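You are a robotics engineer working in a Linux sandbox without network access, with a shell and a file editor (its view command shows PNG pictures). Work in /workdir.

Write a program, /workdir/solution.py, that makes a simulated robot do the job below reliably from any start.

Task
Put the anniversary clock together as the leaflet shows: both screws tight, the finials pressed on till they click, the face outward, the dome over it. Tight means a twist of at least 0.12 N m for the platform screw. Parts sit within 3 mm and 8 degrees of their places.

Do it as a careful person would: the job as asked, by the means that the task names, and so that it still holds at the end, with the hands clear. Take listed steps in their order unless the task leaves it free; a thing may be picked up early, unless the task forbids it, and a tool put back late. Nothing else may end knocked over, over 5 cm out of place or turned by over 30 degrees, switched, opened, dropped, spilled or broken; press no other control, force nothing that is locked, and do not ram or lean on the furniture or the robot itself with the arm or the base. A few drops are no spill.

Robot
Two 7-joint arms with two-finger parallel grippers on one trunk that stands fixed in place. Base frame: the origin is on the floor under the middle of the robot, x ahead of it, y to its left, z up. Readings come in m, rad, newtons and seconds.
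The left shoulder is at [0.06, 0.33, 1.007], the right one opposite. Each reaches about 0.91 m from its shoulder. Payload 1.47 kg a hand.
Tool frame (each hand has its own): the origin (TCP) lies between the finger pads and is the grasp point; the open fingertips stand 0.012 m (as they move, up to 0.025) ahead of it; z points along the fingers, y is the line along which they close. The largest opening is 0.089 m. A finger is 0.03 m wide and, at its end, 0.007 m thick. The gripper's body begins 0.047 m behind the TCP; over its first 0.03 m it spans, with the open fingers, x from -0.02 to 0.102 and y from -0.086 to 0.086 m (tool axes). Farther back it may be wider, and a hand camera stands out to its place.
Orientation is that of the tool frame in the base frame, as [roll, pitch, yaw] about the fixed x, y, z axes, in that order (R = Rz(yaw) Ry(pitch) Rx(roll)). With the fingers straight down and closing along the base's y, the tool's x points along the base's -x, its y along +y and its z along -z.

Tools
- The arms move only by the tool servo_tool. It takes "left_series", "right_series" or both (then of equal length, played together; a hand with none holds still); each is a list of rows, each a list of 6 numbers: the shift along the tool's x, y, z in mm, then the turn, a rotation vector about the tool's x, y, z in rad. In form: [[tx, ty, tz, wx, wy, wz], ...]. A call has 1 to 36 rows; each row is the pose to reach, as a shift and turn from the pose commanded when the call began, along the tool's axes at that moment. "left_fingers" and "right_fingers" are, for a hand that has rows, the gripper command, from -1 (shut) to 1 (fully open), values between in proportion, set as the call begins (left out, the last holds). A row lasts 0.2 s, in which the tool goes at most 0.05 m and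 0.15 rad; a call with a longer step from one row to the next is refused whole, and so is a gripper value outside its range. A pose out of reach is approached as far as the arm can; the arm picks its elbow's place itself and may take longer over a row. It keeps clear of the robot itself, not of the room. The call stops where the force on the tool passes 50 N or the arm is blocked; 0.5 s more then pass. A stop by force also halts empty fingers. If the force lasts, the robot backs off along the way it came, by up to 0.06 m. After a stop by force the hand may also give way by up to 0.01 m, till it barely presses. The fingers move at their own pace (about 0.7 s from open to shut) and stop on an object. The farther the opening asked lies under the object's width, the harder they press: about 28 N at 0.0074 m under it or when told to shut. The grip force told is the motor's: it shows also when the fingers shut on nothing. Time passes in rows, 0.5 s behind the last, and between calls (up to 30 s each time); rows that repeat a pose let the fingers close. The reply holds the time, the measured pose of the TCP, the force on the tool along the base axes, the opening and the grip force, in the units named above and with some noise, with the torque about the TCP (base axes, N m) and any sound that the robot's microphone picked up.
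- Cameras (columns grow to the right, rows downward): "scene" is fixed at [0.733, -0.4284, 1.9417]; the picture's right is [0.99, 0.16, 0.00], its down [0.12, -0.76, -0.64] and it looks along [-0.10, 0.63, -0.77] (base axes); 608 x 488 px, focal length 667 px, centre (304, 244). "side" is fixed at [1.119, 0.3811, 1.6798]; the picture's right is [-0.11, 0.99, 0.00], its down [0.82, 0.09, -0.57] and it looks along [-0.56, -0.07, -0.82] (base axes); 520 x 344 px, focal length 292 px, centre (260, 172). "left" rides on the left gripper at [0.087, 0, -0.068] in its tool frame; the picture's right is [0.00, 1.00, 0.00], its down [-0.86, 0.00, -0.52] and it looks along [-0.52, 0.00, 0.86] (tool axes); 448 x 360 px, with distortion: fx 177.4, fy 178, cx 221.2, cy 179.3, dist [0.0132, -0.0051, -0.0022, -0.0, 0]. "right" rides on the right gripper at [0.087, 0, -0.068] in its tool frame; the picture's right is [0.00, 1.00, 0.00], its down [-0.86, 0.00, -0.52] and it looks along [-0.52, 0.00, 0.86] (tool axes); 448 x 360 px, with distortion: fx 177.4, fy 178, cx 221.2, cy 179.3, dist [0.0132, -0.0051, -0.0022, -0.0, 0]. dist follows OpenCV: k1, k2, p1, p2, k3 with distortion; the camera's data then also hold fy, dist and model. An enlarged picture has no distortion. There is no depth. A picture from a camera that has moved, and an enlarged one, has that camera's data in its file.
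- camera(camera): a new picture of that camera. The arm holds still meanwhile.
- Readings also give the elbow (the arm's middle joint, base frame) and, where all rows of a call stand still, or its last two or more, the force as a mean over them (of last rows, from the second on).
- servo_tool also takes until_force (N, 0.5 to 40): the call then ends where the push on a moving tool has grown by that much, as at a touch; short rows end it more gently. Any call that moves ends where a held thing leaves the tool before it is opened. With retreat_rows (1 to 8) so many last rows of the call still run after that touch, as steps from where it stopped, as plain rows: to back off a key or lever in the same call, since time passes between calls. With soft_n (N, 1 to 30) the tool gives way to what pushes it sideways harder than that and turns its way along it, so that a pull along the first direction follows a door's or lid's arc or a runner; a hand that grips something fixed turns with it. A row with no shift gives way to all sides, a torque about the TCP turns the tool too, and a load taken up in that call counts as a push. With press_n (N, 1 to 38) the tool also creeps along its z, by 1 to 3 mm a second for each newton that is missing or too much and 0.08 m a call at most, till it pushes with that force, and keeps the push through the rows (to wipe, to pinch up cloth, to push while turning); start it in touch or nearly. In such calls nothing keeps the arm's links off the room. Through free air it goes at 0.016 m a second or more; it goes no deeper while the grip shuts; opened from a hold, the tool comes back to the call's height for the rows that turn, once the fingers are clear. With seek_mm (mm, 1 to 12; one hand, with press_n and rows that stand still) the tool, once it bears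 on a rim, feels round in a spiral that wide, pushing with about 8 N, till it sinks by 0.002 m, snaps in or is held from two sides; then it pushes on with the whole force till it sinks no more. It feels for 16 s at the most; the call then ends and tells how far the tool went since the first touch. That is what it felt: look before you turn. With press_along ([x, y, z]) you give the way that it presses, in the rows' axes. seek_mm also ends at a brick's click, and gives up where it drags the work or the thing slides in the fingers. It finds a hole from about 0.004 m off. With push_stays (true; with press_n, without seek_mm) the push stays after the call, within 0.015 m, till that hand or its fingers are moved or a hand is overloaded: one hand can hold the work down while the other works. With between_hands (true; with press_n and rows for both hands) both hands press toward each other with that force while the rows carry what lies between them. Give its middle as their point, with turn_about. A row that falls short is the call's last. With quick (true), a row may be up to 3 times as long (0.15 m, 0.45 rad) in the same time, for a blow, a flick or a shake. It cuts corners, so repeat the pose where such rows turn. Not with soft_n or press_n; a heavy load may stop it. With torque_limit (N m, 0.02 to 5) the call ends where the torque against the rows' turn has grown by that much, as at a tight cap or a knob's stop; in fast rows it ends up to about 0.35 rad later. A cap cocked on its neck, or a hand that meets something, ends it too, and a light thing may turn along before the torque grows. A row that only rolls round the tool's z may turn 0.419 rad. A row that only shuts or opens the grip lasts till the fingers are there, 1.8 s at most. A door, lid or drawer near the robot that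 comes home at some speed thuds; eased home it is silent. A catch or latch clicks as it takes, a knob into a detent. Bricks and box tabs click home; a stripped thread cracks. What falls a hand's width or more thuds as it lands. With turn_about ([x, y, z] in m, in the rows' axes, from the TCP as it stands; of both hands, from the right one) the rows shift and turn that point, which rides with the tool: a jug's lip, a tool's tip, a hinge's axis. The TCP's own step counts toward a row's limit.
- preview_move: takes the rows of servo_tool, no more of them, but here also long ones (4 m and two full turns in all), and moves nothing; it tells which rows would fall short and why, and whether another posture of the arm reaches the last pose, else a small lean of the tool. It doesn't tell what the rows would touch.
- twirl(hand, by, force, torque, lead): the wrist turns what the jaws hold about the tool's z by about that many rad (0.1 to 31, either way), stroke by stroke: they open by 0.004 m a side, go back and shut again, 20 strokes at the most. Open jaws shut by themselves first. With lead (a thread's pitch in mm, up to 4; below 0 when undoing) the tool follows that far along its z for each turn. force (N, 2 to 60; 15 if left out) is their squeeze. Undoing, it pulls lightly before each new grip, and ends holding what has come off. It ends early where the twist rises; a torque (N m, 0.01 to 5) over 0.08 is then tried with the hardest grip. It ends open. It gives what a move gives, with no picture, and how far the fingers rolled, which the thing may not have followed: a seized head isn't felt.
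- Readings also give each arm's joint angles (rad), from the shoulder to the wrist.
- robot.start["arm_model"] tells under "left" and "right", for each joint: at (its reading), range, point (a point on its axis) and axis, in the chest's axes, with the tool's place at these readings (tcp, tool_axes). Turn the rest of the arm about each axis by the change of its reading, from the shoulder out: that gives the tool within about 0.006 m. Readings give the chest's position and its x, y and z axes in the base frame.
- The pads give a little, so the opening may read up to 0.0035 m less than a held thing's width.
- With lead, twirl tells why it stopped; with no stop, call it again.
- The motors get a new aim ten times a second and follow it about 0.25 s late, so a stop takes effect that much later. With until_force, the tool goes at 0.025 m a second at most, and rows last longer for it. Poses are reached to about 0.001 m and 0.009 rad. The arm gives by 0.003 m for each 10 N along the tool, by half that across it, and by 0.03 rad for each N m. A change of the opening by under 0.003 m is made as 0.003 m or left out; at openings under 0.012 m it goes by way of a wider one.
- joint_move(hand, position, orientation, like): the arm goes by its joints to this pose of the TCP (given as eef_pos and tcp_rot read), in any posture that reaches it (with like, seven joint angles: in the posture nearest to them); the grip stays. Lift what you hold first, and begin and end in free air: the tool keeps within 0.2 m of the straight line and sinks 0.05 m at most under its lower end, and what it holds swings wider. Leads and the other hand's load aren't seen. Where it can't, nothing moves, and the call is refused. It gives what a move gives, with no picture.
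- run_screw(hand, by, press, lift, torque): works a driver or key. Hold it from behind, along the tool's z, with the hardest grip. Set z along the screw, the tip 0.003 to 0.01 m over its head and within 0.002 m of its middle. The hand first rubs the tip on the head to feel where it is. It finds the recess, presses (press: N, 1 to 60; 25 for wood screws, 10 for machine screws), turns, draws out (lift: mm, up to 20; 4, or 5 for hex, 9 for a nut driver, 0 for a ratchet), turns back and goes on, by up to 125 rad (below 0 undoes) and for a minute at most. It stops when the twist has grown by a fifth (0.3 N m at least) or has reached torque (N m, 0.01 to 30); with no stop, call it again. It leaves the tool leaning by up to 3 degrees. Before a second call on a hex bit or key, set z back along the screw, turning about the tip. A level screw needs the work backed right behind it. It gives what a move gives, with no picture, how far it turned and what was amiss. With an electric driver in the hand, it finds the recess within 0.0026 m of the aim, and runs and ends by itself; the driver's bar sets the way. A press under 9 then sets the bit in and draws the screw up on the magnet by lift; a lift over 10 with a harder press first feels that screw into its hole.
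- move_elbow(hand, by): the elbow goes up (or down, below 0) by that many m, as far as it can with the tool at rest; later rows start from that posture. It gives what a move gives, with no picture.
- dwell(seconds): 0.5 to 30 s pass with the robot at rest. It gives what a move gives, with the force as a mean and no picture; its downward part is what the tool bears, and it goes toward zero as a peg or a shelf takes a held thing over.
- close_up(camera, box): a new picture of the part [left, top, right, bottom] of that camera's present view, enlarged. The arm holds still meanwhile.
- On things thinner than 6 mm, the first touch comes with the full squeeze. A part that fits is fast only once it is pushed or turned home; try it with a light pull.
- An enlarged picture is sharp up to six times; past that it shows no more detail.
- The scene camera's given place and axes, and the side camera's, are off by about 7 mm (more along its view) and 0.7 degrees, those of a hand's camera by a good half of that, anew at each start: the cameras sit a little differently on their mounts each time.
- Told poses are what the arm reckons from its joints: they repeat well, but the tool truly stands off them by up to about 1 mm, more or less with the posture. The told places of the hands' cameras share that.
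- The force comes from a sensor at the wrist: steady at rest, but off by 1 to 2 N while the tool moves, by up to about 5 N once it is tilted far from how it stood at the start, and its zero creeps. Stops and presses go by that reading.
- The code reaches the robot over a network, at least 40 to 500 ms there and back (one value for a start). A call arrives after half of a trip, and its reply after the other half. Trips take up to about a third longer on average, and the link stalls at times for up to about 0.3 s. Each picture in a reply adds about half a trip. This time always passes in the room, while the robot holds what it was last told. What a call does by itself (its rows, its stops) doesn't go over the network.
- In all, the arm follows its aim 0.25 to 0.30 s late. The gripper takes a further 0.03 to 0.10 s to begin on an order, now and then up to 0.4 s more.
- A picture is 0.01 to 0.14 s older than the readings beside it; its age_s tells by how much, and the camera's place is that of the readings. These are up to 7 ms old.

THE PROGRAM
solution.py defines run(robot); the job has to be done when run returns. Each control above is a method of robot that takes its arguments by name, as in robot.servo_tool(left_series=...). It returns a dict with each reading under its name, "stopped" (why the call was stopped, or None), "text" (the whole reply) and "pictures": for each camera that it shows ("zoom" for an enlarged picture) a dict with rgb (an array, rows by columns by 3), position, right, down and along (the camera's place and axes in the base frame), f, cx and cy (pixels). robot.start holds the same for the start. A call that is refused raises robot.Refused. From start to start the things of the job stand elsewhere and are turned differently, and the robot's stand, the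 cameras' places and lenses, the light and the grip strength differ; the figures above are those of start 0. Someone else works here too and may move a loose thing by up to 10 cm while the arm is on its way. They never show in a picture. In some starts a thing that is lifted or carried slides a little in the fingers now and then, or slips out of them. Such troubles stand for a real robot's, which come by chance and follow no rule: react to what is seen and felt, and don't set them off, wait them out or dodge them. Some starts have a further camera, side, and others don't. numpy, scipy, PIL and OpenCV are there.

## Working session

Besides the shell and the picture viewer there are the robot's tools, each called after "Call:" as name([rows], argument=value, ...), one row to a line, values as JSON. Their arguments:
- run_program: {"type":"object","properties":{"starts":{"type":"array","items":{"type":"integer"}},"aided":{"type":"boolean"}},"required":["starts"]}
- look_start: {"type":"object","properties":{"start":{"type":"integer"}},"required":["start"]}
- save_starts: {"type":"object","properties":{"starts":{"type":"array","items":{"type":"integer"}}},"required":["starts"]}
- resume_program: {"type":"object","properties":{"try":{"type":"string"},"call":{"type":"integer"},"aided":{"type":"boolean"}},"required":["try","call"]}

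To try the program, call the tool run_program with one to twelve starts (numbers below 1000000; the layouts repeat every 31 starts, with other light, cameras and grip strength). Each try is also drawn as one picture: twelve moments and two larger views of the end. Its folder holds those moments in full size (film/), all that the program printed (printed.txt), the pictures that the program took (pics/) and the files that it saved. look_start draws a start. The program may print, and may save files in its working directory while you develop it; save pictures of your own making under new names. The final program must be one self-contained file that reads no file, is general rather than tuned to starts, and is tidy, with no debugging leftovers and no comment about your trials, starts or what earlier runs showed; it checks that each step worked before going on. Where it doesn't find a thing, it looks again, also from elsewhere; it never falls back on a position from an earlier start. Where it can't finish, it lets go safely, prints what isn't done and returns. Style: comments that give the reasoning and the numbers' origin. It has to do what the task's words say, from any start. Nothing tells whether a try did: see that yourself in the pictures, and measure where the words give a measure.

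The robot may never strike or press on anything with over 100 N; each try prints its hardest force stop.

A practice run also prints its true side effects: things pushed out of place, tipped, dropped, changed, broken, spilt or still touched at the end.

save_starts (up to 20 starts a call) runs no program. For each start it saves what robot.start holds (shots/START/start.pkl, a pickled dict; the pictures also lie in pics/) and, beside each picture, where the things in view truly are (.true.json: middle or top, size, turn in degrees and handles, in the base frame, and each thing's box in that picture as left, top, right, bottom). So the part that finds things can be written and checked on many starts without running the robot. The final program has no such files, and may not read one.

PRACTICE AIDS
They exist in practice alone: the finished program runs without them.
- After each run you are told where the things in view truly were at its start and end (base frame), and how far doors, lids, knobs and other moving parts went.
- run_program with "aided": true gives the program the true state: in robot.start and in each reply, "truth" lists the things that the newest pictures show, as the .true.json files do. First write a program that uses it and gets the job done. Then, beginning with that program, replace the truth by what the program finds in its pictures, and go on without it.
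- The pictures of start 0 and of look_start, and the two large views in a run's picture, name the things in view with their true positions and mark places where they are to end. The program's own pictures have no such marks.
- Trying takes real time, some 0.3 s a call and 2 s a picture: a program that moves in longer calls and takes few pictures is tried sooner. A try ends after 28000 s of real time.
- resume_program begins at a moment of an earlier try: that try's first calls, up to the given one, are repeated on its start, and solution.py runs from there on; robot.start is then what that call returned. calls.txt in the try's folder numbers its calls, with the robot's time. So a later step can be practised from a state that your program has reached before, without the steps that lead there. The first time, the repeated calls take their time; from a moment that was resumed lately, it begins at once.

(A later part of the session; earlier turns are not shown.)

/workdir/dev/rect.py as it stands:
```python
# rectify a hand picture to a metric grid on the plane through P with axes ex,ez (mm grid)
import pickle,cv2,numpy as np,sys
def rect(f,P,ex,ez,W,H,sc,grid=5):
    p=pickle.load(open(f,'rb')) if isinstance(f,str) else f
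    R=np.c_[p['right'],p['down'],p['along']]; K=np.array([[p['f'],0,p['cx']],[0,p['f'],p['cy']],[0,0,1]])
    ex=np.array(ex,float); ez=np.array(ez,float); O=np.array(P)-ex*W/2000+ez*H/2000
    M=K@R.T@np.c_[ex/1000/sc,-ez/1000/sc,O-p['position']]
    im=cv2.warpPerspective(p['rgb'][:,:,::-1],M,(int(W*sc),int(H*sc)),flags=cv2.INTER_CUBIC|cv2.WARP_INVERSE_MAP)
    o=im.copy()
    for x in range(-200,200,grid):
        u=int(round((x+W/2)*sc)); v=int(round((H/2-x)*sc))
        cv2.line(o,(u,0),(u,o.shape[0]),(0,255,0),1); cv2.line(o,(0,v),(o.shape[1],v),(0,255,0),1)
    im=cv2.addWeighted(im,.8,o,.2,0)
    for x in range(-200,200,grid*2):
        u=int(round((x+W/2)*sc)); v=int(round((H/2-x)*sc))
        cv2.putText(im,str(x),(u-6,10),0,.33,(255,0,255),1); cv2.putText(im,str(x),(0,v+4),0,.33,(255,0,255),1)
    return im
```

View /tmp/a.png

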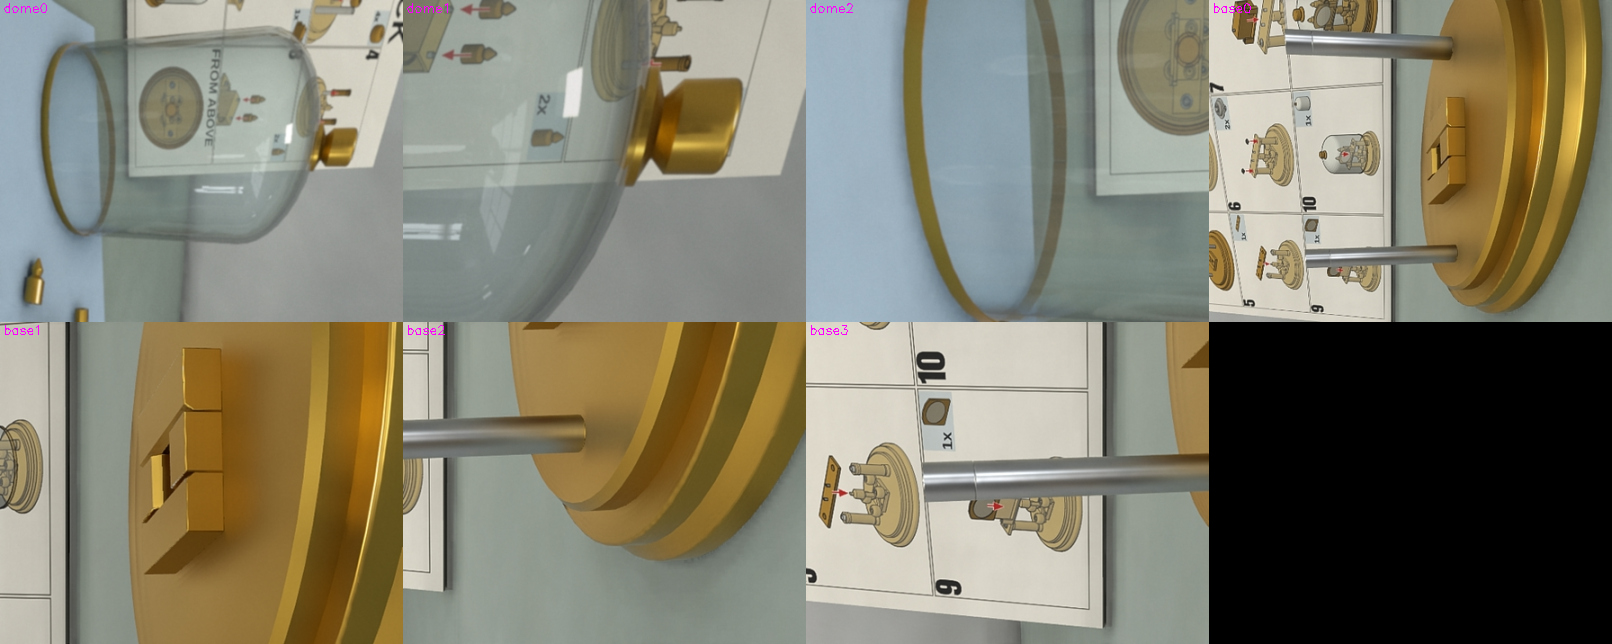

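```bash
cd /workdir/runs; python3 - <<'E'
import sys; sys.path.append('/workdir/dev')
from rect import *
X=[1,0,0];Z=[0,0,1]
a=[rect('009_start1/pendulum1.pkl',[.56,.08,1.04],X,Z,56,72,8),rect('009_start1/weight1.pkl',[.56,.08,1.04],X,Z,24,24,24,2),rect('009_start1/pillar1.pkl',[.56,.08,1.04],X,Z,24,72,8),rect('010_start8/face0.pkl',[.56,.06,1.04],X,Z,60,72,8)]
b=[rect('010_start12/movement0.pkl',[.56,-.06+.014,1.04],X,Z,66,54,9),rect('010_start12/movement1.pkl',[.56,-.08+.025,1.04],X,Z,44,54,9),rect('010_start8/platform0.pkl',[.56,.06-.014,1.04],X,Z,116,54,6)]
def row(L):
    h=max(i.shape[0] for i in L); return np.hstack([np.pad(i,((0,h-i.shape[0]),(0,0),(0,0))) for i in L])
a,b=row(a),row(b); w=max(a.shape[1],b.shape[1])
cv2.imwrite('/tmp/a.png',np.vstack([np.pad(i,((0,0),(0,w-i.shape[1]),(0,0))) for i in (a,b)]))
E
```

```text
(no output)
```

View /tmp/a.png

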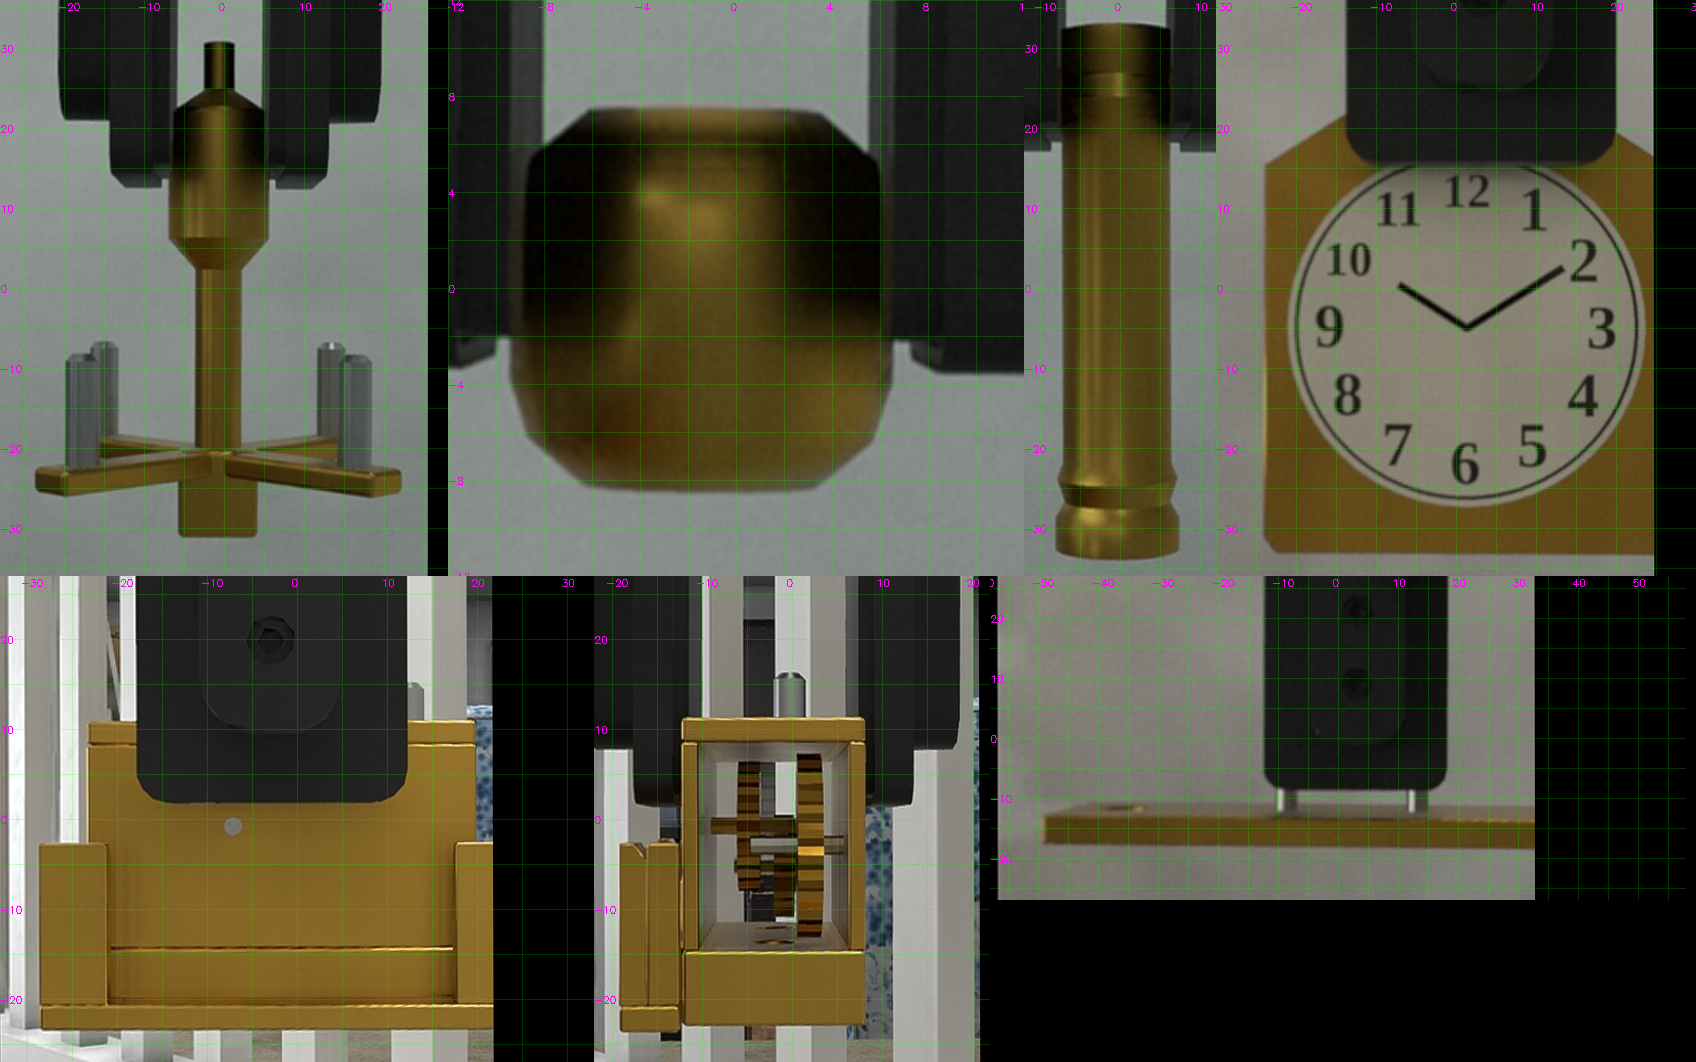

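```bash
mkdir -p /workdir/src; cd /workdir/src; cat > a_geom.py <<'E'
import itertools

import cv2
import numpy as np
from scipy import ndimage
from scipy.spatial import ConvexHull
from scipy.spatial.transform import Rotation

MM = 1e-3
UP = np.array([0.0, 0.0, 1.0])
HANDS = ("left", "right")


# ---------------------------------------------------------------- poses (4 x 4 matrices)

def unit(v):
    v = np.asarray(v, float)
    return v / max(np.linalg.norm(v), 1e-12)


def norm(v):
    return float(np.linalg.norm(v))


def shift(x=0.0, y=0.0, z=0.0):
    T = np.eye(4)
    T[:3, 3] = x, y, z
    return T


def turn(x=0.0, y=0.0, z=0.0):
    """The pose turned by this rotation vector."""
    T = np.eye(4)
    T[:3, :3] = cv2.Rodrigues(np.array([x, y, z], float))[0]
    return T


def inv(T):
    out = np.eye(4)
    out[:3, :3] = T[:3, :3].T
    out[:3, 3] = -T[:3, :3].T @ T[:3, 3]
    return out


def apply(T, points):
    return np.asarray(points, float) @ T[:3, :3].T + T[:3, 3]


def to_row(T):
    """Shift and rotation vector of a pose."""
    return np.r_[T[:3, 3], Rotation.from_matrix(T[:3, :3]).as_rotvec()]


def from_row(row):
    return shift(*row[:3]) @ turn(*row[3:])


def frame(origin, z, x):
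    """The pose with this z axis and its x axis as near to x as can be."""
    z = unit(z)
    x = np.asarray(x, float) - z * (z @ x)
    x = unit(x if norm(x) > 1e-6 else np.cross(z, [0.3, 0.9, 0.1]))
    T = np.eye(4)
    T[:3] = np.c_[x, np.cross(z, x), z, origin]
    return T


def angle(a, b):
    return float(np.arctan2(norm(np.cross(a, b)), np.dot(a, b)))


def swing(a, b, share=1.0):
    """That share of the shortest turn from direction a to direction b."""
    axis = np.cross(a, b)
    if norm(axis) < 1e-9:
        axis = np.cross(a, [0.3, 0.9, 0.1])
    return turn(*(unit(axis) * angle(a, b) * share))


def level(azimuth):
    return np.array([np.cos(azimuth), np.sin(azimuth), 0.0])


def azimuth(v):
    return float(np.arctan2(v[1], v[0]))


def upright(T):
    """T with its tilt taken out."""
    return frame(T[:3, 3], UP, swing(T[:3, 2], UP)[:3, :3] @ T[:3, 0])


E
cat > b_solid.py <<'E'
# ---------------------------------------------------------------- solids made of convex pieces

BRASS, STEEL, HOLE, BLACK, BLUE, OTHER, NOTHING = range(7)


class Piece:
    """A convex solid of one stuff, from points in mm."""

    def __init__(self, points, stuff):
        hull = ConvexHull(np.asarray(points, float) * MM)
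        self.points = hull.points[hull.vertices]
        keep = np.unique(hull.equations.round(5), axis=0, return_index=True)[1]
        self.planes = hull.equations[keep]
        self.middle = (self.points.min(0) + self.points.max(0)) / 2
        self.radius = np.linalg.norm(self.points - self.middle, axis=1).max()
        self.stuff = stuff

    def entry(self, origin, rays):
        """How far along each ray it enters the piece (inf where it misses)."""
        out = np.full(len(rays), np.inf)
        to = self.middle - origin
        near = np.flatnonzero(to @ to - (rays @ to) ** 2 < self.radius ** 2)
        if len(near):
            slope = rays[near] @ self.planes[:, :3].T
            t = -(self.planes[:, :3] @ origin + self.planes[:, 3]) / np.where(slope == 0, 1e-12, slope)
            enter = np.where(slope < 0, t, -np.inf).max(1)
            leave = np.where(slope >= 0, t, np.inf).min(1)
            out[near] = np.where((enter < leave) & (enter > 0), enter, np.inf)
        return out

    def distance(self, points):
        """Distance of points from the piece, negative inside (a little short off its corners)."""
        return (points @ self.planes[:, :3].T + self.planes[:, 3]).max(1)


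def turned(profile, stuff=BRASS, at=(0, 0), sides=24):
    """A convex turned piece from (radius, height) pairs."""
    a = np.arange(sides) * 2 * np.pi / sides
    return Piece([(at[0] + r * np.cos(t), at[1] + r * np.sin(t), z) for r, z in profile for t in a], stuff)


def block(x, y, z, stuff=BRASS, yaw=0.0):
    """A box; a single number for an extent means from minus to plus that."""
    spans = [(-s, s) if np.isscalar(s) else s for s in (x, y, z)]
    return Piece(apply(turn(z=yaw), list(itertools.product(*spans))), stuff)


def pin(at, foot, top, radius=1.8):
    return turned([(radius, foot), (radius, top - 0.7), (radius - 0.7, top)], STEEL, at, 16)


def mouth(at, z, radius):
    """The dark opening of a hole: a film on the face at height z."""
    return turned([(radius, z - 0.04), (radius, z + 0.04)], HOLE, at, 16)


class Solid:
    def __init__(self, pieces):
        self.pieces = pieces
        self.points = np.vstack([p.points for p in pieces])
        self.middle = (self.points.min(0) + self.points.max(0)) / 2
        self.radius = np.linalg.norm(self.points - self.middle, axis=1).max()


E
cat > d_vision.py <<'E'
# ---------------------------------------------------------------- pictures and fitting solids to them

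class View:
    """An undistorted picture. told is the camera's pose as the robot gives it; eye.offset corrects it."""

    def __init__(self, picture, eye, hidden_by=()):
        self.eye, self.hidden_by = eye, list(hidden_by)
        self.f, self.centre = picture["f"], np.array([picture["cx"], picture["cy"]])
        self.told = frame(picture["position"], picture["along"], np.asarray(picture["right"], float))
        self.rgb = picture["rgb"]
        self.size = np.array(self.rgb.shape[1::-1])
        r, g, b = cv2.split(cv2.GaussianBlur(self.rgb.astype(np.float32), (0, 0), 0.8) * eye.gains)
        # Ratios, so that shade leaves the two hues alone; the constants keep near-black quiet.
        self.tones = cv2.merge([(g - b) / (g + b + 16), np.log(g + 16) / 4, (r - g) / (r + g + 16)])

    @property
    def pose(self):
        return self.told @ self.eye.offset

    def pixels(self, points):
        """Pixels of points that are given in the camera's frame."""
        return self.centre + self.f * points[..., :2] / np.maximum(points[..., 2:], 1e-3)

    def project(self, points):
        return self.pixels(apply(inv(self.pose), points))

    def rays(self, pixels):
        d = np.c_[(np.atleast_2d(pixels) - self.centre) / self.f, np.ones(len(np.atleast_2d(pixels)))]
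        return d / np.linalg.norm(d, axis=1, keepdims=True) @ self.pose[:3, :3].T

    def on_plane(self, pixels, z):
        rays, origin = self.rays(pixels), self.pose[:3, 3]
        return origin + rays * ((z - origin[2]) / np.minimum(rays[:, 2:], -1e-6))

    def inside(self, pixels, margin=0):
        return ((pixels >= margin) & (pixels <= self.size - 1 - margin)).all(-1)


class Eye:
    """What is known of one camera: how it truly sits on its mount, and its colour balance."""

    def __init__(self):
        self.offset = np.eye(4)
        self.gains = np.ones(3, np.float32)


def first_hits(view, pixels, placed):
    """For each pixel the nearest of the (solid, pose) pairs' pieces: its running number, stuff and distance."""
    rays, origin = view.rays(pixels), view.pose[:3, 3]
    depth, stuff = [np.full(len(rays), 1e3)], [NOTHING]
    for solid, T in placed:
        local_origin, local_rays = apply(inv(T), origin), rays @ T[:3, :3]
        depth += [p.entry(local_origin, local_rays) for p in solid.pieces]
        stuff += [p.stuff for p in solid.pieces]
    nearest = np.argmin(depth, axis=0)
    return nearest - 1, np.array(stuff)[nearest], np.min(depth, axis=0)


def outline(view, solid, T, others, spacing):
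    """Visible points on the borders of a solid's pieces: place, outward normal, stuff within and without."""
    to_camera = inv(view.pose) @ T
    places, normals, owners = [], [], []
    for k, piece in enumerate(solid.pieces):
        uv = view.pixels(apply(to_camera, piece.points))
        ring = cv2.convexHull(uv.astype(np.float32), returnPoints=False)[:, 0]
        after = np.roll(ring, -1)
        sides = uv[after] - uv[ring]
        lengths = np.maximum(np.hypot(*sides.T), 1e-9)
        ends = np.cumsum(lengths)
        s = np.linspace(0, ends[-1], int(np.clip(ends[-1] / spacing, 8, 400)), endpoint=False) + 0.5
        i = np.minimum(np.searchsorted(ends, s), len(ring) - 1)
        share = (1 - (ends[i] - s) / lengths[i])[:, None]
        places.append(piece.points[ring[i]] * (1 - share) + piece.points[after[i]] * share)
        normals.append(sides[i, ::-1] * [1, -1] / lengths[i, None])
        owners.append(np.full(len(s), k))
    places, normals, owners = np.vstack(places), np.vstack(normals), np.concatenate(owners)
    uv = view.pixels(apply(to_camera, places))
    keep = view.inside(uv, 3)
    places, normals, owners, uv = places[keep], normals[keep], owners[keep], uv[keep]
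    n = len(uv)
    piece, stuff, depth = first_hits(view, np.vstack([uv - normals, uv + 2 * normals]),
                                     [(solid, T), *others, *view.hidden_by])
    foreign_in_front = (piece[n:] >= len(solid.pieces)) & (depth[n:] < depth[:n] + 2 * MM)
    keep = (piece[:n] == owners) & (stuff[:n] != stuff[n:]) & (stuff[:n] != OTHER) & ~foreign_in_front
    return places[keep], normals[keep], stuff[:n][keep], stuff[n:][keep]


def edge_strength(change, within, without):
    """How well each outward change of (yellow, light, red) suits a border between these stuffs."""
    yellow, light, red = change[..., 0], change[..., 1], change[..., 2]
    any_change = np.sqrt(yellow ** 2 + light ** 2 + red ** 2)
    within, without = within[:, None], without[:, None]
    return np.select(
        [within == HOLE, without == HOLE, within == BRASS, within == BLACK, within == BLUE, without == BRASS],
        [light, -light, -yellow, light, yellow, yellow], any_change)


def find_edges(view, uv, normals, within, without, reach):
    """Offset (pixels, along the normal) and strength of the likeliest edge within reach of each point."""
    steps = np.arange(-reach - 2, reach + 3, dtype=np.float32)
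    profile = 0
    for aside in (-1.2, 0, 1.2):
        at = (uv + aside * normals[:, ::-1] * [1, -1])[:, None] + steps[:, None] * normals[:, None]
        profile = profile + cv2.remap(view.tones, at.astype(np.float32), None, cv2.INTER_LINEAR,
                                      borderMode=cv2.BORDER_REPLICATE) / 3
    strength = edge_strength(profile[:, 2:] - profile[:, :-2], within, without)
    a, b, c = strength[:, :-2], strength[:, 1:-1], strength[:, 2:]
    # Strong edges count alike (0.08 is a clear one), so that of two the nearer is taken.
    merit = np.where((b >= a) & (b > c), np.tanh(b / 0.08), 0) * np.exp(-0.5 * (steps[2:-2] / (0.8 * reach)) ** 2)
    i, k = np.arange(len(uv)), merit.argmax(1)
    a, b, c = a[i, k], b[i, k], c[i, k]
    fine = np.clip(0.5 * (a - c) / np.minimum(a - 2 * b + c, -1e-9), -0.5, 0.5)
    return steps[2:-2][k] + fine, np.where(merit[i, k] > 0, b, 0)


def edge_equations(view, T, border, reach):
    """Residuals, weights and their derivatives by the solid's pose and by the camera's offset."""
    places, normals, within, without = border
    to_camera = inv(view.pose) @ T
    P = apply(to_camera, places)
    uv = view.pixels(P)
    offset, strength = find_edges(view, uv, normals, within, without, reach)
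    slope = np.c_[normals, -((uv - view.centre) * normals).sum(1) / view.f] * view.f / P[:, 2:]
    local = slope @ to_camera[:3, :3]
    weight = np.clip((strength - 0.012) / 0.04, 0, 1)
    return offset, weight, np.c_[local, np.cross(places, local)], -np.c_[slope, np.cross(P, slope)]


def pixels_per_metre(view, point):
    return view.f / max(apply(inv(view.pose), point)[2], 0.02)


FREE = np.array([0.02, 0.02, 0.02, 0.5, 0.5, 0.5])
FLAT = np.array([0.02, 0.02, 0.02, 1e-4, 1e-4, 0.5])


def fit(solid, T, views, doubt=FREE, others=(), reach=3 * MM, rounds=4, spacing=5):
    """Move a solid till its outline lies on the edges in the views.

    doubt: how far (m, rad, in its own axes) it may be from T. Returns the pose and the share
    of its outline that found an edge within a pixel and a half.
    """
    guess, middle, share = T, solid.middle, 0.0
    for k in range(rounds):
        borders = [(v, outline(v, solid, T, others, spacing)) for v in views]
        borders = [(v, b) for v, b in borders if len(b[0]) > 3]
        if not borders:
            return T, 0.0
        for _ in range(3):
            H, g = np.diag(1 / doubt ** 2), -to_row(inv(guess) @ T) / doubt ** 2
            hits = []
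            for view, border in borders:
                far = reach * pixels_per_metre(view, apply(T, middle))
                span = int(np.clip(far * (3 / max(far, 3)) ** (k / max(rounds - 1, 1)), 3, 40))
                offset, weight, J, _ = edge_equations(view, T, border, span)
                hits.append((np.abs(offset) < 1.5) & (weight > 0.15))
                weight = weight / (1 + (offset / (0.3 * span)) ** 2) / (0.5 * span)
                H += J.T @ (J * weight[:, None])
                g += J.T @ (weight * offset)
            T = T @ from_row(np.linalg.solve(H, g))
            share = float(np.concatenate(hits).mean())
    return T, share


E
cat > ../dev/tools.py <<'E'
import glob,pickle,sys,os,time
def load(names=None):
    for f in sorted(glob.glob('/workdir/src/*.py')):
        if names is None or os.path.basename(f)[0] in names: exec(compile(open(f).read(),f,'exec'),globals())
def overlay(view,items,sc=1,others=()):
    im=cv2.resize(view.rgb[:,:,::-1].copy(),None,fx=sc,fy=sc,interpolation=cv2.INTER_CUBIC)
    for solid,T in items:
        pl,n,wi,wo=outline(view,solid,T,others,3)
        for p,w in zip(view.project(apply(T,pl)),wi):
            cv2.circle(im,(int(round(((p[0]+.5)*sc-.5)*16)),int(round(((p[1]+.5)*sc-.5)*16))),8,[(255,0,255),(0,0,255),(0,255,0),(0,255,255),(0,0,255),(255,255,255)][w],-1,cv2.LINE_AA,4)
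    return im
def montage(ims,n,f='/tmp/a.png',sc=1):
    h=max(i.shape[0] for i in ims); w=max(i.shape[1] for i in ims)
    ims=[np.pad(i,((0,h-i.shape[0]),(0,w-i.shape[1]),(0,0))) for i in ims]
    while len(ims)%n: ims.append(np.zeros_like(ims[0]))
    m=np.vstack([np.hstack(ims[i:i+n]) for i in range(0,len(ims),n)])
    cv2.imwrite(f,m if sc==1 else cv2.resize(m,None,fx=sc,fy=sc,interpolation=cv2.INTER_AREA))
def pk(f): return pickle.load(open(f,'rb'))
def joint(models,params,groups,eyes,free,iters=6,reach0=12,fixed_eyes=False,verbose=True):
    """groups: list of [modelname, T, views, doubt, others]; fits poses, eye offsets and the free geometry params together."""
    guess=[g[1] for g in groups]; p0=dict(params)
    for it in range(iters):
        reach=int(max(3,reach0*0.6**it)); ng=len(groups); N=6*ng+6*len(eyes)+len(free)
        H=np.zeros((N,N)); gv=np.zeros(N); res=[]
        base={n:models[n](params) for n in {g[0] for g in groups}}
        pert={n:[models[n]({**params,k:params[k]+0.1}) for k in free] for n in base}
        for gi,(name,T,views,doubt,others) in enumerate(groups):
            s=slice(6*gi,6*gi+6); H[s,s]+=np.diag(1/doubt**2); gv[s]-=to_row(inv(guess[gi])@T)/doubt**2
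            for v in views:
                b=outline(v,base[name],T,others,4)
                if len(b[0])<4: continue
                off,w,J,Jc=edge_equations(v,T,b,reach)
                A=np.zeros((len(off),N)); A[:,s]=J
                if not fixed_eyes: e=eyes.index(v.eye); A[:,6*ng+6*e:6*ng+6*e+6]=Jc
                C=inv(v.pose)@T
                own=np.argmin([np.abs(p.distance(b[0]))+(p.stuff!=b[2])*1. for p in base[name].pieces],0)
                sup=lambda S:np.array([(v.pixels(apply(C,p.points))@b[1].T).max(0) for p in S.pieces])[own,np.arange(len(own))]
                s0=sup(base[name])
                for k in range(len(free)): A[:,N-len(free)+k]=(sup(pert[name][k])-s0)/0.1
                res.append(off[w>.3]); w=w/(1+(off/(0.3*reach))**2)/(0.5*reach)
                H+=A.T@(A*w[:,None]); gv+=A.T@(w*off)
        for e,eye in enumerate(eyes):
            s=slice(6*ng+6*e,6*ng+6*e+6); d=np.array([.004]*3+[.007]*3); H[s,s]+=np.diag(1/d**2)
            if not fixed_eyes: gv[s]-=to_row(eye.offset)/d**2
        for k,n in enumerate(free): i=N-len(free)+k; H[i,i]+=1; gv[i]-=params[n]-p0[n]
        x=np.linalg.solve(H,gv); sd=np.sqrt(np.diag(np.linalg.inv(H)))
        for gi,g in enumerate(groups): g[1]=g[1]@from_row(x[6*gi:6*gi+6])
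        for e,eye in enumerate(eyes): eye.offset=eye.offset@from_row(x[6*ng+6*e:6*ng+6*e+6])
        for k,n in enumerate(free): params[n]+=x[N-len(free)+k]
        r=np.concatenate(res)
    if verbose:
        print('median |res| px %.2f'%np.median(np.abs(r)),'n',len(r))
        if not fixed_eyes:
            for e,eye in enumerate(eyes): print(' eye',(to_row(eye.offset)*1000).round(2),'sd',(sd[6*ng+6*e:6*ng+6*e+6]*1000).round(2))
        print(' ',', '.join('%s=%.2f(%.2f)'%(n,params[n],sd[N-len(free)+k]) for k,n in enumerate(free)))
E
cat > ../dev/g1.py <<'E'
exec(open('/workdir/dev/tools.py').read()); load('abd'); np.set_printoptions(suppress=True,linewidth=200)
def base(p):
    return Solid([turned([(p['R'],0),(p['R'],p['h1']),(p['R']-3,p['h1']+3)],sides=96),turned([(67,8),(67,16),(64,19)],sides=48),turned([(58,16),(58,24),(56,26)],sides=48),
      *[turned([(p['r'],26),(p['r'],p['top'])],STEEL,(s*p['a'],p['oy'])) for s in (-1,1)],*[mouth((s*p['a'],p['oy']),p['top'],2.2) for s in (-1,1)]])
P=dict(R=71,h1=5,r=4,top=96,a=44,oy=0)
eyes=[Eye(),Eye()]
V=[View(pk(f),eyes[pk(f)['hand']=='right']) for f in sorted(glob.glob('/workdir/runs/008_start1/cal*.pkl'))]
T=shift(.605,.03,.74)@turn(z=np.radians(75))
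G=[['b',T,V[:10],FLAT,()],['b',T,V[10:],FLAT,()]]
joint({'b':base},P,G,eyes,['a'],iters=6,reach0=25)
joint({'b':base},P,G,eyes,list(P),iters=8,reach0=8)
for g in G: print(to_row(g[1]))
for g in G:
  for v in g[2]:
    T2,s=fit(base(P),g[1],[v],np.array([.02,.02,1e-5,1e-4,1e-4,.1]),reach=.001); print((to_row(inv(g[1])@T2)*1000).round(2)[[0,1,5]],round(s,2),end='; ')
pickle.dump([e.offset for e in eyes],open('/workdir/dev/eyes1.pkl','wb'))
montage([overlay(v,[(base(P),G[0][1])]) for v in V[:8:2]],4)
E
cd ..; time python3 dev/g1.py
```

```text
median |res| px 0.38 n 5159
 eye [ 5.06 -0.68 -8.53  9.61 -0.51  1.16] sd [0.2  0.18 0.09 0.55 0.65 1.13]
 eye [-0.22  1.21 -7.26 -1.94  5.16  0.99] sd [0.21 0.2  0.1  0.63 0.71 1.2 ]
  a=42.50(0.03)
median |res| px 0.49 n 5391
 eye [ 5.98 -2.73 -2.93  3.15 -3.49  0.71] sd [0.19 0.24 0.21 0.74 0.65 1.13]
 eye [-0.16  0.7  -1.51 -3.57  4.87  2.02] sd [0.21 0.24 0.22 0.76 0.73 1.23]
  R=69.39(0.06), h1=7.89(0.22), r=3.61(0.02), top=95.59(0.13), a=41.77(0.04), oy=-0.03(0.03)
[0.60465239 0.02991402 0.73859345 0.00002712 0.00001575 1.30281956]
[0.6051533  0.02990884 0.739153   0.00000746 0.00001548 1.2977537 ]
[ -0.14  -0.22 -13.57] 0.87; [-0.03  0.06  1.18] 0.85; [-0.03  0.09  4.2 ] 0.84; [ 0.06  0.01 -1.81] 0.83; [-0.22 -0.07 -0.97] 0.85; [ 0.07 -0.22 -1.06] 0.81; [ 0.16 -0.02  3.33] 0.84; [ 0.08  0.02 -4.69] 0.76; [-0.09  0.12 -6.8 ] 0.81; [-0.04  0.16  6.41] 0.85; [ 0.19 -0.02 20.03] 0.85; [ 0.24  0.03 -0.13] 0.82; [-0.14  0.16  0.92] 0.85; [0.03 0.03 2.18] 0.82; [ 0.21 -0.03  0.45] 0.8; [-0.18 -0.1  14.11] 0.79; [ -0.09   0.18 -10.87] 0.86; [-0.07 -0.03 -1.91] 0.79; 
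real	0m3.514s
user	0m5.964s
sys	0m0.509s
```

View /tmp/a.png

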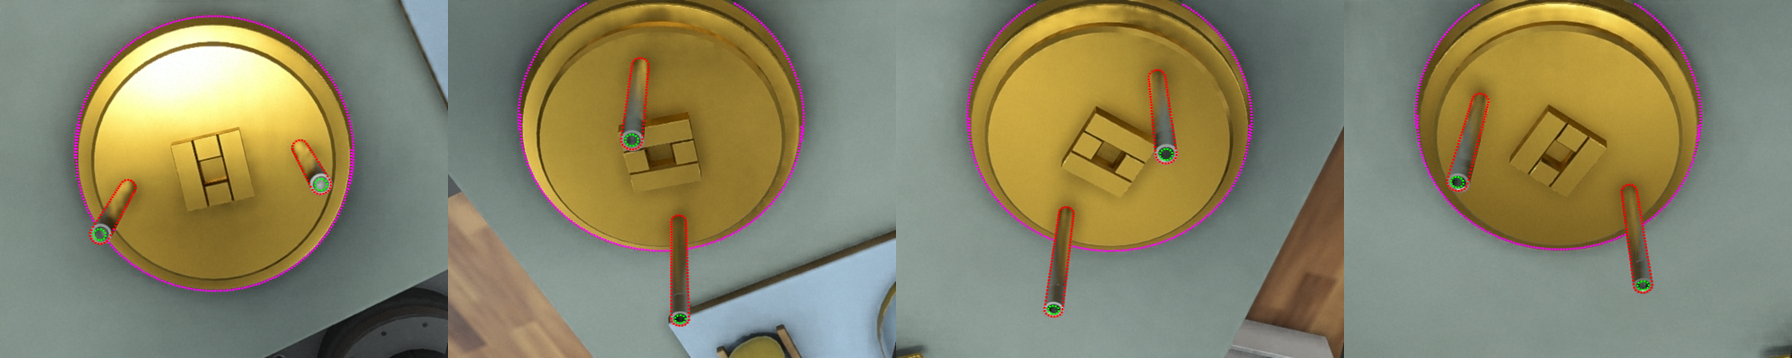

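```bash
cd /workdir
cat >> dev/tools.py <<'E'
def hough(views,T,rs,zs,arc=1.3):
    A=np.zeros((len(zs),len(rs)))
    for v in views:
        g=cv2.GaussianBlur(np.log(v.rgb.astype(np.float32)+20),(0,0),.8); m=np.sqrt((cv2.Sobel(g,-1,1,0)**2+cv2.Sobel(g,-1,0,1)**2).sum(2)); m=np.minimum(m,.8)
        a=azimuth(apply(inv(T),v.pose[:3,3]))+np.linspace(-arc,arc,40)
        R,Z,Aa=np.meshgrid(rs,zs,a); P=np.stack([R*np.cos(Aa),R*np.sin(Aa),Z],-1)*MM
        uv=v.project(apply(T,P)).astype(np.float32).reshape(len(zs),-1,2)
        A+=cv2.remap(m,uv,None,cv2.INTER_LINEAR).reshape(R.shape).mean(2)
    A=(A-A.min())/(A.max()-A.min()); im=cv2.applyColorMap((A[::-1]*255).astype(np.uint8),cv2.COLORMAP_INFERNO)
    pk_=np.argwhere((A==ndimage.maximum_filter(A,7))&(A>.45)); print([(round(float(rs[j]),1),round(float(zs[i]),1),round(float(A[i,j]),2)) for i,j in pk_])
    return im
E
cat > dev/g2.py <<'E'
exec(open('/workdir/dev/tools.py').read()); load('abd'); np.set_printoptions(suppress=True,linewidth=200)
def base(p):
    return Solid([turned([(p['R'],0),(p['R'],p['h1']),(p['R1'],p['h2'])],sides=96),turned([(p['R2'],8),(p['R2'],p['h3']),(p['R2']-2,p['h3']+2)],sides=64),turned([(p['R3'],16),(p['R3'],p['h4']-2),(p['R3']-2,p['h4'])],sides=64),
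      *[turned([(p['r'],p['h4']),(p['r'],p['top'])],STEEL,(s*p['a'],0)) for s in (-1,1)],*[mouth((s*p['a'],0),p['top'],2.2) for s in (-1,1)]])
P=dict(R=70,h1=6,R1=66,h2=10,R2=65,h3=16,R3=58,h4=26,r=3.6,top=96,a=42)
eyes=[Eye(),Eye(),Eye()]
for e,o in zip(eyes,pk('/workdir/dev/eyes1.pkl')): e.offset=o
V=[View(pk(f),eyes[pk(f)['hand']=='right']) for f in sorted(glob.glob('/workdir/runs/008_start1/cal*.pkl'))]
W=[View(pk(f),eyes[2]) for f in sorted(glob.glob('/workdir/runs/010_start12/base*.pkl'))]
T=shift(.605,.03,.739)@turn(z=np.radians(74.5))
G=[['b',T,V[:10],FLAT,()],['b',T,V[10:],FLAT,()],['b',shift(.656,.072,.74)@turn(z=np.radians(108)),W[:1],FLAT,()]]
joint({'b':base},P,G,eyes,['a'],iters=6,reach0=14)
G[2][2]=W
joint({'b':base},P,G,eyes,list(P),iters=10,reach0=10)
for g in G: print(to_row(g[1]))
rs=np.arange(50,74,.1); zs=np.arange(-3,32,.1)
h=[hough(V[:10],G[0][1],rs,zs,1.8),hough(W[:3],G[2][1],rs,zs)]
montage([overlay(v,[(base(P),G[2][1])]) for v in W[:3:2]]+h,4)
E
python3 dev/g2.py
```

```text
median |res| px 0.69 n 5757
 eye [ 5.83  0.54 -4.69 14.04 -2.98  1.1 ] sd [0.21 0.18 0.1  0.55 0.71 1.28]
 eye [-0.62  3.87 -3.74  6.61  6.5  -0.35] sd [0.22 0.21 0.1  0.66 0.75 1.34]
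 eye [ 0.15  0.19 -0.3   0.41 -6.19 -6.23] sd [3.92 3.92 3.92 6.86 1.66 1.63]
  a=41.97(0.03)
median |res| px 0.51 n 6165
 eye [ 6.06 -2.48  1.28  4.12 -4.2   2.33] sd [0.2  0.21 1.17 0.67 0.69 1.2 ]
 eye [-0.17  0.91  2.28 -2.82  5.03  1.48] sd [0.22 0.22 1.16 0.71 0.77 1.28]
 eye [-0.04 -0.18  0.34  0.62 10.57  5.13] sd [3.92 3.92 3.92 6.84 2.16 1.6 ]
  R=68.51(0.30), h1=5.36(0.43), R1=66.62(0.38), h2=10.19(0.96), R2=67.55(0.29), h3=9.08(0.24), R3=62.26(0.29), h4=21.07(0.28), r=3.77(0.02), top=91.99(0.42), a=40.99(0.18)
[ 0.60464434  0.02993295  0.74160674  0.00003385 -0.00000309  1.30144336]
[ 0.60509805  0.02986202  0.74253359 -0.00000028  0.00002577  1.29752315]
[ 0.6577458   0.07182385  0.74196212 -0.00000011 -0.00000114  1.91912733]
[(61.5, -3.0, 0.53), (61.0, -0.6, 0.55), (68.9, 4.8, 0.85), (57.0, 15.1, 0.89), (64.8, 15.6, 1.0), (56.5, 18.3, 0.85), (57.2, 21.3, 0.88), (55.3, 23.8, 0.92), (59.8, 30.8, 0.48), (60.2, 31.9, 0.48), (61.8, 31.9, 0.5)]
[(68.6, -0.4, 0.66), (50.2, 0.9, 0.49), (51.4, 1.6, 0.48), (52.3, 2.1, 0.46), (52.9, 2.4, 0.46), (53.9, 3.0, 0.46), (54.6, 3.4, 0.46), (55.9, 4.1, 0.48), (56.5, 4.5, 0.48), (57.2, 4.9, 0.48), (58.3, 5.6, 0.49), (68.7, 5.6, 0.69), (60.8, 7.0, 0.56), (50.2, 7.6, 0.8), (62.1, 7.8, 0.59), (51.1, 8.1, 0.81), (51.8, 8.6, 0.8), (52.8, 9.0, 0.78), (53.4, 9.4, 0.77), (65.1, 9.7, 0.77), (54.3, 9.8, 0.78), (55.0, 10.2, 0.78), (55.7, 10.6, 0.77), (57.3, 11.5, 0.75), (58.1, 12.0, 0.75), (50.0, 12.7, 0.49), (51.1, 13.3, 0.48), (60.4, 13.3, 0.76), (51.8, 13.7, 0.48), (61.3, 13.8, 0.75), (53.7, 14.6, 0.48), (62.8, 15.2, 0.73), (63.2, 15.5, 0.73), (64.9, 15.7, 0.92), (57.2, 16.4, 0.75), (64.9, 16.8, 0.85), (66.4, 17.7, 0.79), (67.8, 18.5, 0.74), (50.7, 19.0, 0.7), (51.3, 19.3, 0.7), (70.0, 19.7, 0.66), (63.6, 19.8, 0.45), (71.5, 20.5, 0.59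), (71.9, 20.7, 0.59), (54.4, 20.8, 0.8), (73.9, 21.7, 0.54), (57.1, 22.2, 1.0), (51.7, 22.5, 0.51), (55.3, 24.2, 0.77), (63.2, 25.3, 0.57), (63.8, 25.6, 0.58), (59.2, 26.1, 0.53), (65.2, 26.2, 0.52), (60.1, 26.5, 0.51), (66.0, 26.6, 0.5), (61.6, 27.2, 0.47), (62.1, 27.4, 0.47), (69.0, 28.0, 0.46)]
```

View /tmp/a.png

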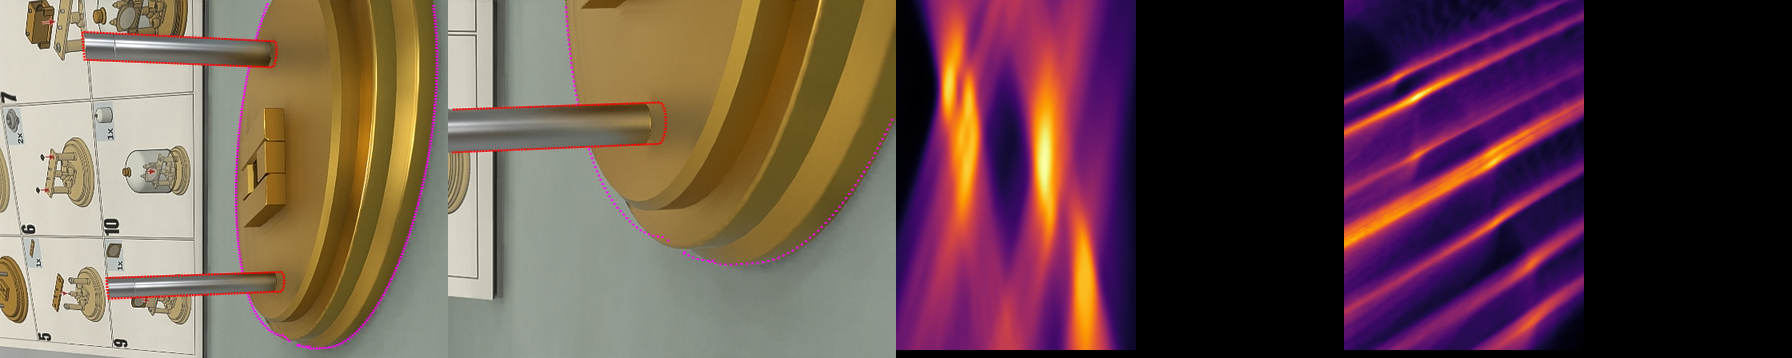

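```bash
cd /workdir; cat > dev/g2.py <<'E'
exec(open('/workdir/dev/tools.py').read()); load('abd'); np.set_printoptions(suppress=True,linewidth=200)
def base(p):
    return Solid([turned([(p['R'],0),(p['R'],6),(66.5,10)],sides=96),turned([(66.5,8),(66.5,16)],sides=64),turned([(58.5,16),(58.5,23),(56.5,25)],sides=64),
      *[turned([(p['r'],25),(p['r'],p['top'])],STEEL,(s*p['a'],0)) for s in (-1,1)],*[mouth((s*p['a'],0),p['top'],p['m']) for s in (-1,1)]])
P=dict(R=70.5,r=3.8,top=95.5,a=42.2,m=2.2)
eyes=[Eye()]
eyes[0].offset=pk('/workdir/dev/eyes1.pkl')[0]
fs=sorted(glob.glob('/workdir/runs/008_start1/call*.pkl')+glob.glob('/workdir/runs/006_start1/cal*.pkl')+glob.glob('/workdir/runs/004_start1/base*.pkl')+['/workdir/runs/008_start1/fingl01.pkl'])
V=[View(pk(f),eyes[0]) for f in fs]
T=shift(.605,.03,.7395)@turn(z=np.radians(74.5))
print([round(norm(v.pose[:3,3]-T[:3,3]),2) for v in V])
G=[['b',T,V,FLAT,()]]
joint({'b':base},P,G,eyes,list(P),iters=12,reach0=10)
for g in G: print(to_row(g[1]))
rs=np.arange(50,74,.1); zs=np.arange(-3,32,.1)
hough(V,G[0][1],rs,zs,1.8)
pickle.dump([eyes[0].offset],open('/workdir/dev/eyes1l.pkl','wb'))
E
python3 dev/g2.py
```

```text
[0.27, 0.27, 0.27, 0.29, 0.29, 0.29, 0.29, 0.29, 0.28, 0.3, 0.3, 0.28, 0.29, 0.29, 0.33, 0.32, 0.32, 0.32, 0.32, 0.32, 0.32, 0.33, 0.33, 0.33, 0.4]
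median |res| px 0.49 n 7208
 eye [ 4.73 -2.49 -4.93  4.45  0.59 -6.01] sd [0.09 0.13 0.12 0.42 0.31 0.5 ]
  R=70.02(0.03), r=3.80(0.01), top=94.66(0.08), a=41.98(0.03), m=2.44(0.03)
[0.60462315 0.0299613  0.73950889 0.00003245 0.00005795 1.30991156]
[(63.2, -3.0, 0.49), (62.5, -0.6, 0.48), (70.4, 6.2, 0.84), (66.3, 16.7, 1.0), (58.6, 17.5, 0.88), (58.0, 20.6, 0.83), (58.5, 23.0, 0.88), (56.5, 25.0, 0.92), (60.9, 31.4, 0.47)]
```

```bash
cd /workdir; cat > dev/g3.py <<'E'
exec(open('/workdir/dev/tools.py').read()); load('abd'); np.set_printoptions(suppress=True,linewidth=200)
R8='/workdir/runs/008_start1/'; R9='/workdir/runs/009_start1/'
def base(p):
    return Solid([turned([(70,0),(70,6),(66,10)],sides=96),turned([(66,8),(66,16)],sides=64),turned([(58,16),(58,23),(56,25)],sides=64),
      *[turned([(3.8,25),(3.8,p['top'])],STEEL,(s*42,0)) for s in (-1,1)],*[mouth((s*42,0),p['top'],2.4) for s in (-1,1)]])
def plate(hx,y0,y1,z0,z1,r,stuff):
    pts=[(sx*(hx-r+r*np.cos(a)),y,z1-r+r*np.sin(a)) for sx in(-1,1) for a in np.linspace(0,np.pi/2,4) for y in(y0,y1)]
    return Piece(pts+[(sx*hx,y,z0) for sx in(-1,1) for y in(y0,y1)],stuff)
def fingers(w):
    def f(p):
        h=w*500+p['dy']; t=p['t0']+np.sqrt(55**2-(w*500-9)**2)-42; out=[]
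        for s in(-1,1):
            out+=[plate(p['px'],s*h,s*(h+p['pt']),t-38,t-p['pz'],p['pr'],BLACK),plate(p['fx'],s*(h+p['pt']),s*(h+p['ft']),t-38,t,p['fr'],BLACK),plate(p['bx'],s*(h+p['ft']),s*(h+p['bt']),t-50,t-p['bz'],5,BLACK),
              block(14,(s*(h+1),s*(h+22)),(t-62,t-32),OTHER)]
        return Solid(out)
    return f
def board(p): return Solid([block(p['bw'],p['bh'],(7.9,8),BLUE),block(p['bw'],p['bh'],(0,7.9),OTHER)])
if __name__=='__main__':
  P=dict(top=95,dy=0,t0=12,px=15,pt=2,pz=1,pr=3,fx=16,ft=7,fr=3,bx=9,bt=13,bz=9)
  eyes=[Eye(),Eye()]
  eyes[0].offset=pk('/workdir/dev/eyes1l.pkl')[0]; eyes[1].offset=pk('/workdir/dev/eyes1.pkl')[1]
  mk=lambda f:View(pk(f),eyes[pk(f)['hand']=='right'])
  V=[mk(f) for f in sorted(glob.glob(R8+'call*.pkl')+glob.glob('/workdir/runs/006_start1/cal*.pkl')+glob.glob('/workdir/runs/004_start1/base*.pkl'))]
  W=[mk(f) for f in sorted(glob.glob(R8+'calr*.pkl'))]
  T=shift(.605,.03,.7395)@turn(z=np.radians(74.5))
  G=[['b',T,V,FLAT,()],['b',T,W,FLAT,()]]
  joint({'b':base},P,G,eyes,['top'],iters=8,reach0=10)
  for g in G: print(to_row(g[1]))
  pickle.dump([e.offset for e in eyes],open('/workdir/dev/eyes1.pkl','wb'))
  ims=[]
  for hand in 'lr':
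    G=[];M={}
    for f in sorted(glob.glob(R8+'fing%s*.pkl'%hand)+(glob.glob(R9+'*own.pkl') if hand=='l' else [])):
        p=pk(f); v=mk(f); M[f]=fingers(p['w'])
        G.append([f,p['T'],[v],np.full(6,1e-6),()])
    print([(inv(g[1])@g[2][0].told)[:3,3].round(4) for g in G[:3]], (inv(G[0][1])@G[0][2][0].told)[:3,:3].round(4))
    Q=dict(P); joint(M,Q,G,eyes,list(P)[1:],iters=8,reach0=16,fixed_eyes=True)
    if hand=='l': ims=[overlay(g[2][0],[(M[g[0]](Q),g[1])]) for g in G]
  montage(ims[:2]+ims[4:5]+ims[-1:],4)
E
python3 dev/g3.py; python3 - <<'E'
exec(open('/workdir/dev/tools.py').read()); load('abd'); np.set_printoptions(suppress=True,linewidth=200)
A=[]
for i in range(20):
    d=pk(f'/workdir/shots/{i}/start.pkl')
    for h in HANDS:
        m=d['arm_model'][h]; T=np.eye(4); T[:3,:3]=np.array(m['tool_axes']).T; T[:3,3]=np.array(m['tcp'])+[0,0,1.007]
        T[:3,3]=d[h+'_eef_pos']; T[:3,:3]=Rotation.from_euler('xyz',d[h+'_tcp_rot']).as_matrix()
        p=d['pictures'][h]; A.append(to_row(inv(T)@frame(p['position'],p['along'],p['right'])))
A=np.array(A); print(A.mean(0),A.std(0)); print(from_row(A.mean(0)))
A=[]
for f in glob.glob('/workdir/runs/0*/*.pkl'):
    p=pk(f); A.append(to_row(inv(p['T'])@frame(p['position'],p['along'],p['right'])))
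A=np.array(A); print(A.mean(0),A.std(0)); print(from_row(A.mean(0)))
E
```

```text
[ 0.08652724  0.00004176 -0.06756769 -0.42601858 -0.42580763  1.52839689] [0.00029929 0.0002952  0.00026843 0.00104701 0.00107533 0.00099725]
[[ 0.00014299 -0.85589689 -0.51714649  0.08652724]
 [ 0.99999998  0.00007161  0.00015797  0.00004176]
 [-0.00009817 -0.5171465   0.85589689 -0.06756769]
 [ 0.          0.          0.          1.        ]]
[ 0.08643542  0.00004132 -0.06763751 -0.42552128 -0.42570273  1.52875975] [0.00034088 0.00028583 0.00024903 0.00082838 0.00095477 0.00063794]
[[-0.00021004 -0.85610805 -0.51679683  0.08643542]
 [ 0.99999998 -0.00014869 -0.0001601   0.00004132]
 [ 0.00006022 -0.51679685  0.85610806 -0.06763751]
 [ 0.          0.          0.          1.        ]]Traceback (most recent call last):
  File "/workdir/dev/g3.py", line 23, in <module>
    V=[mk(f) for f in sorted(glob.glob(R8+'call*.pkl')+glob.glob('/workdir/runs/006_start1/cal*.pkl')+glob.glob('/workdir/runs/004_start1/base*.pkl'))]
       ~~^^^
  File "/workdir/dev/g3.py", line 22, in <lambda>
    mk=lambda f:View(pk(f),eyes[pk(f)['hand']=='right'])
                                ~~~~~^^^^^^^^
KeyError: 'hand'
```

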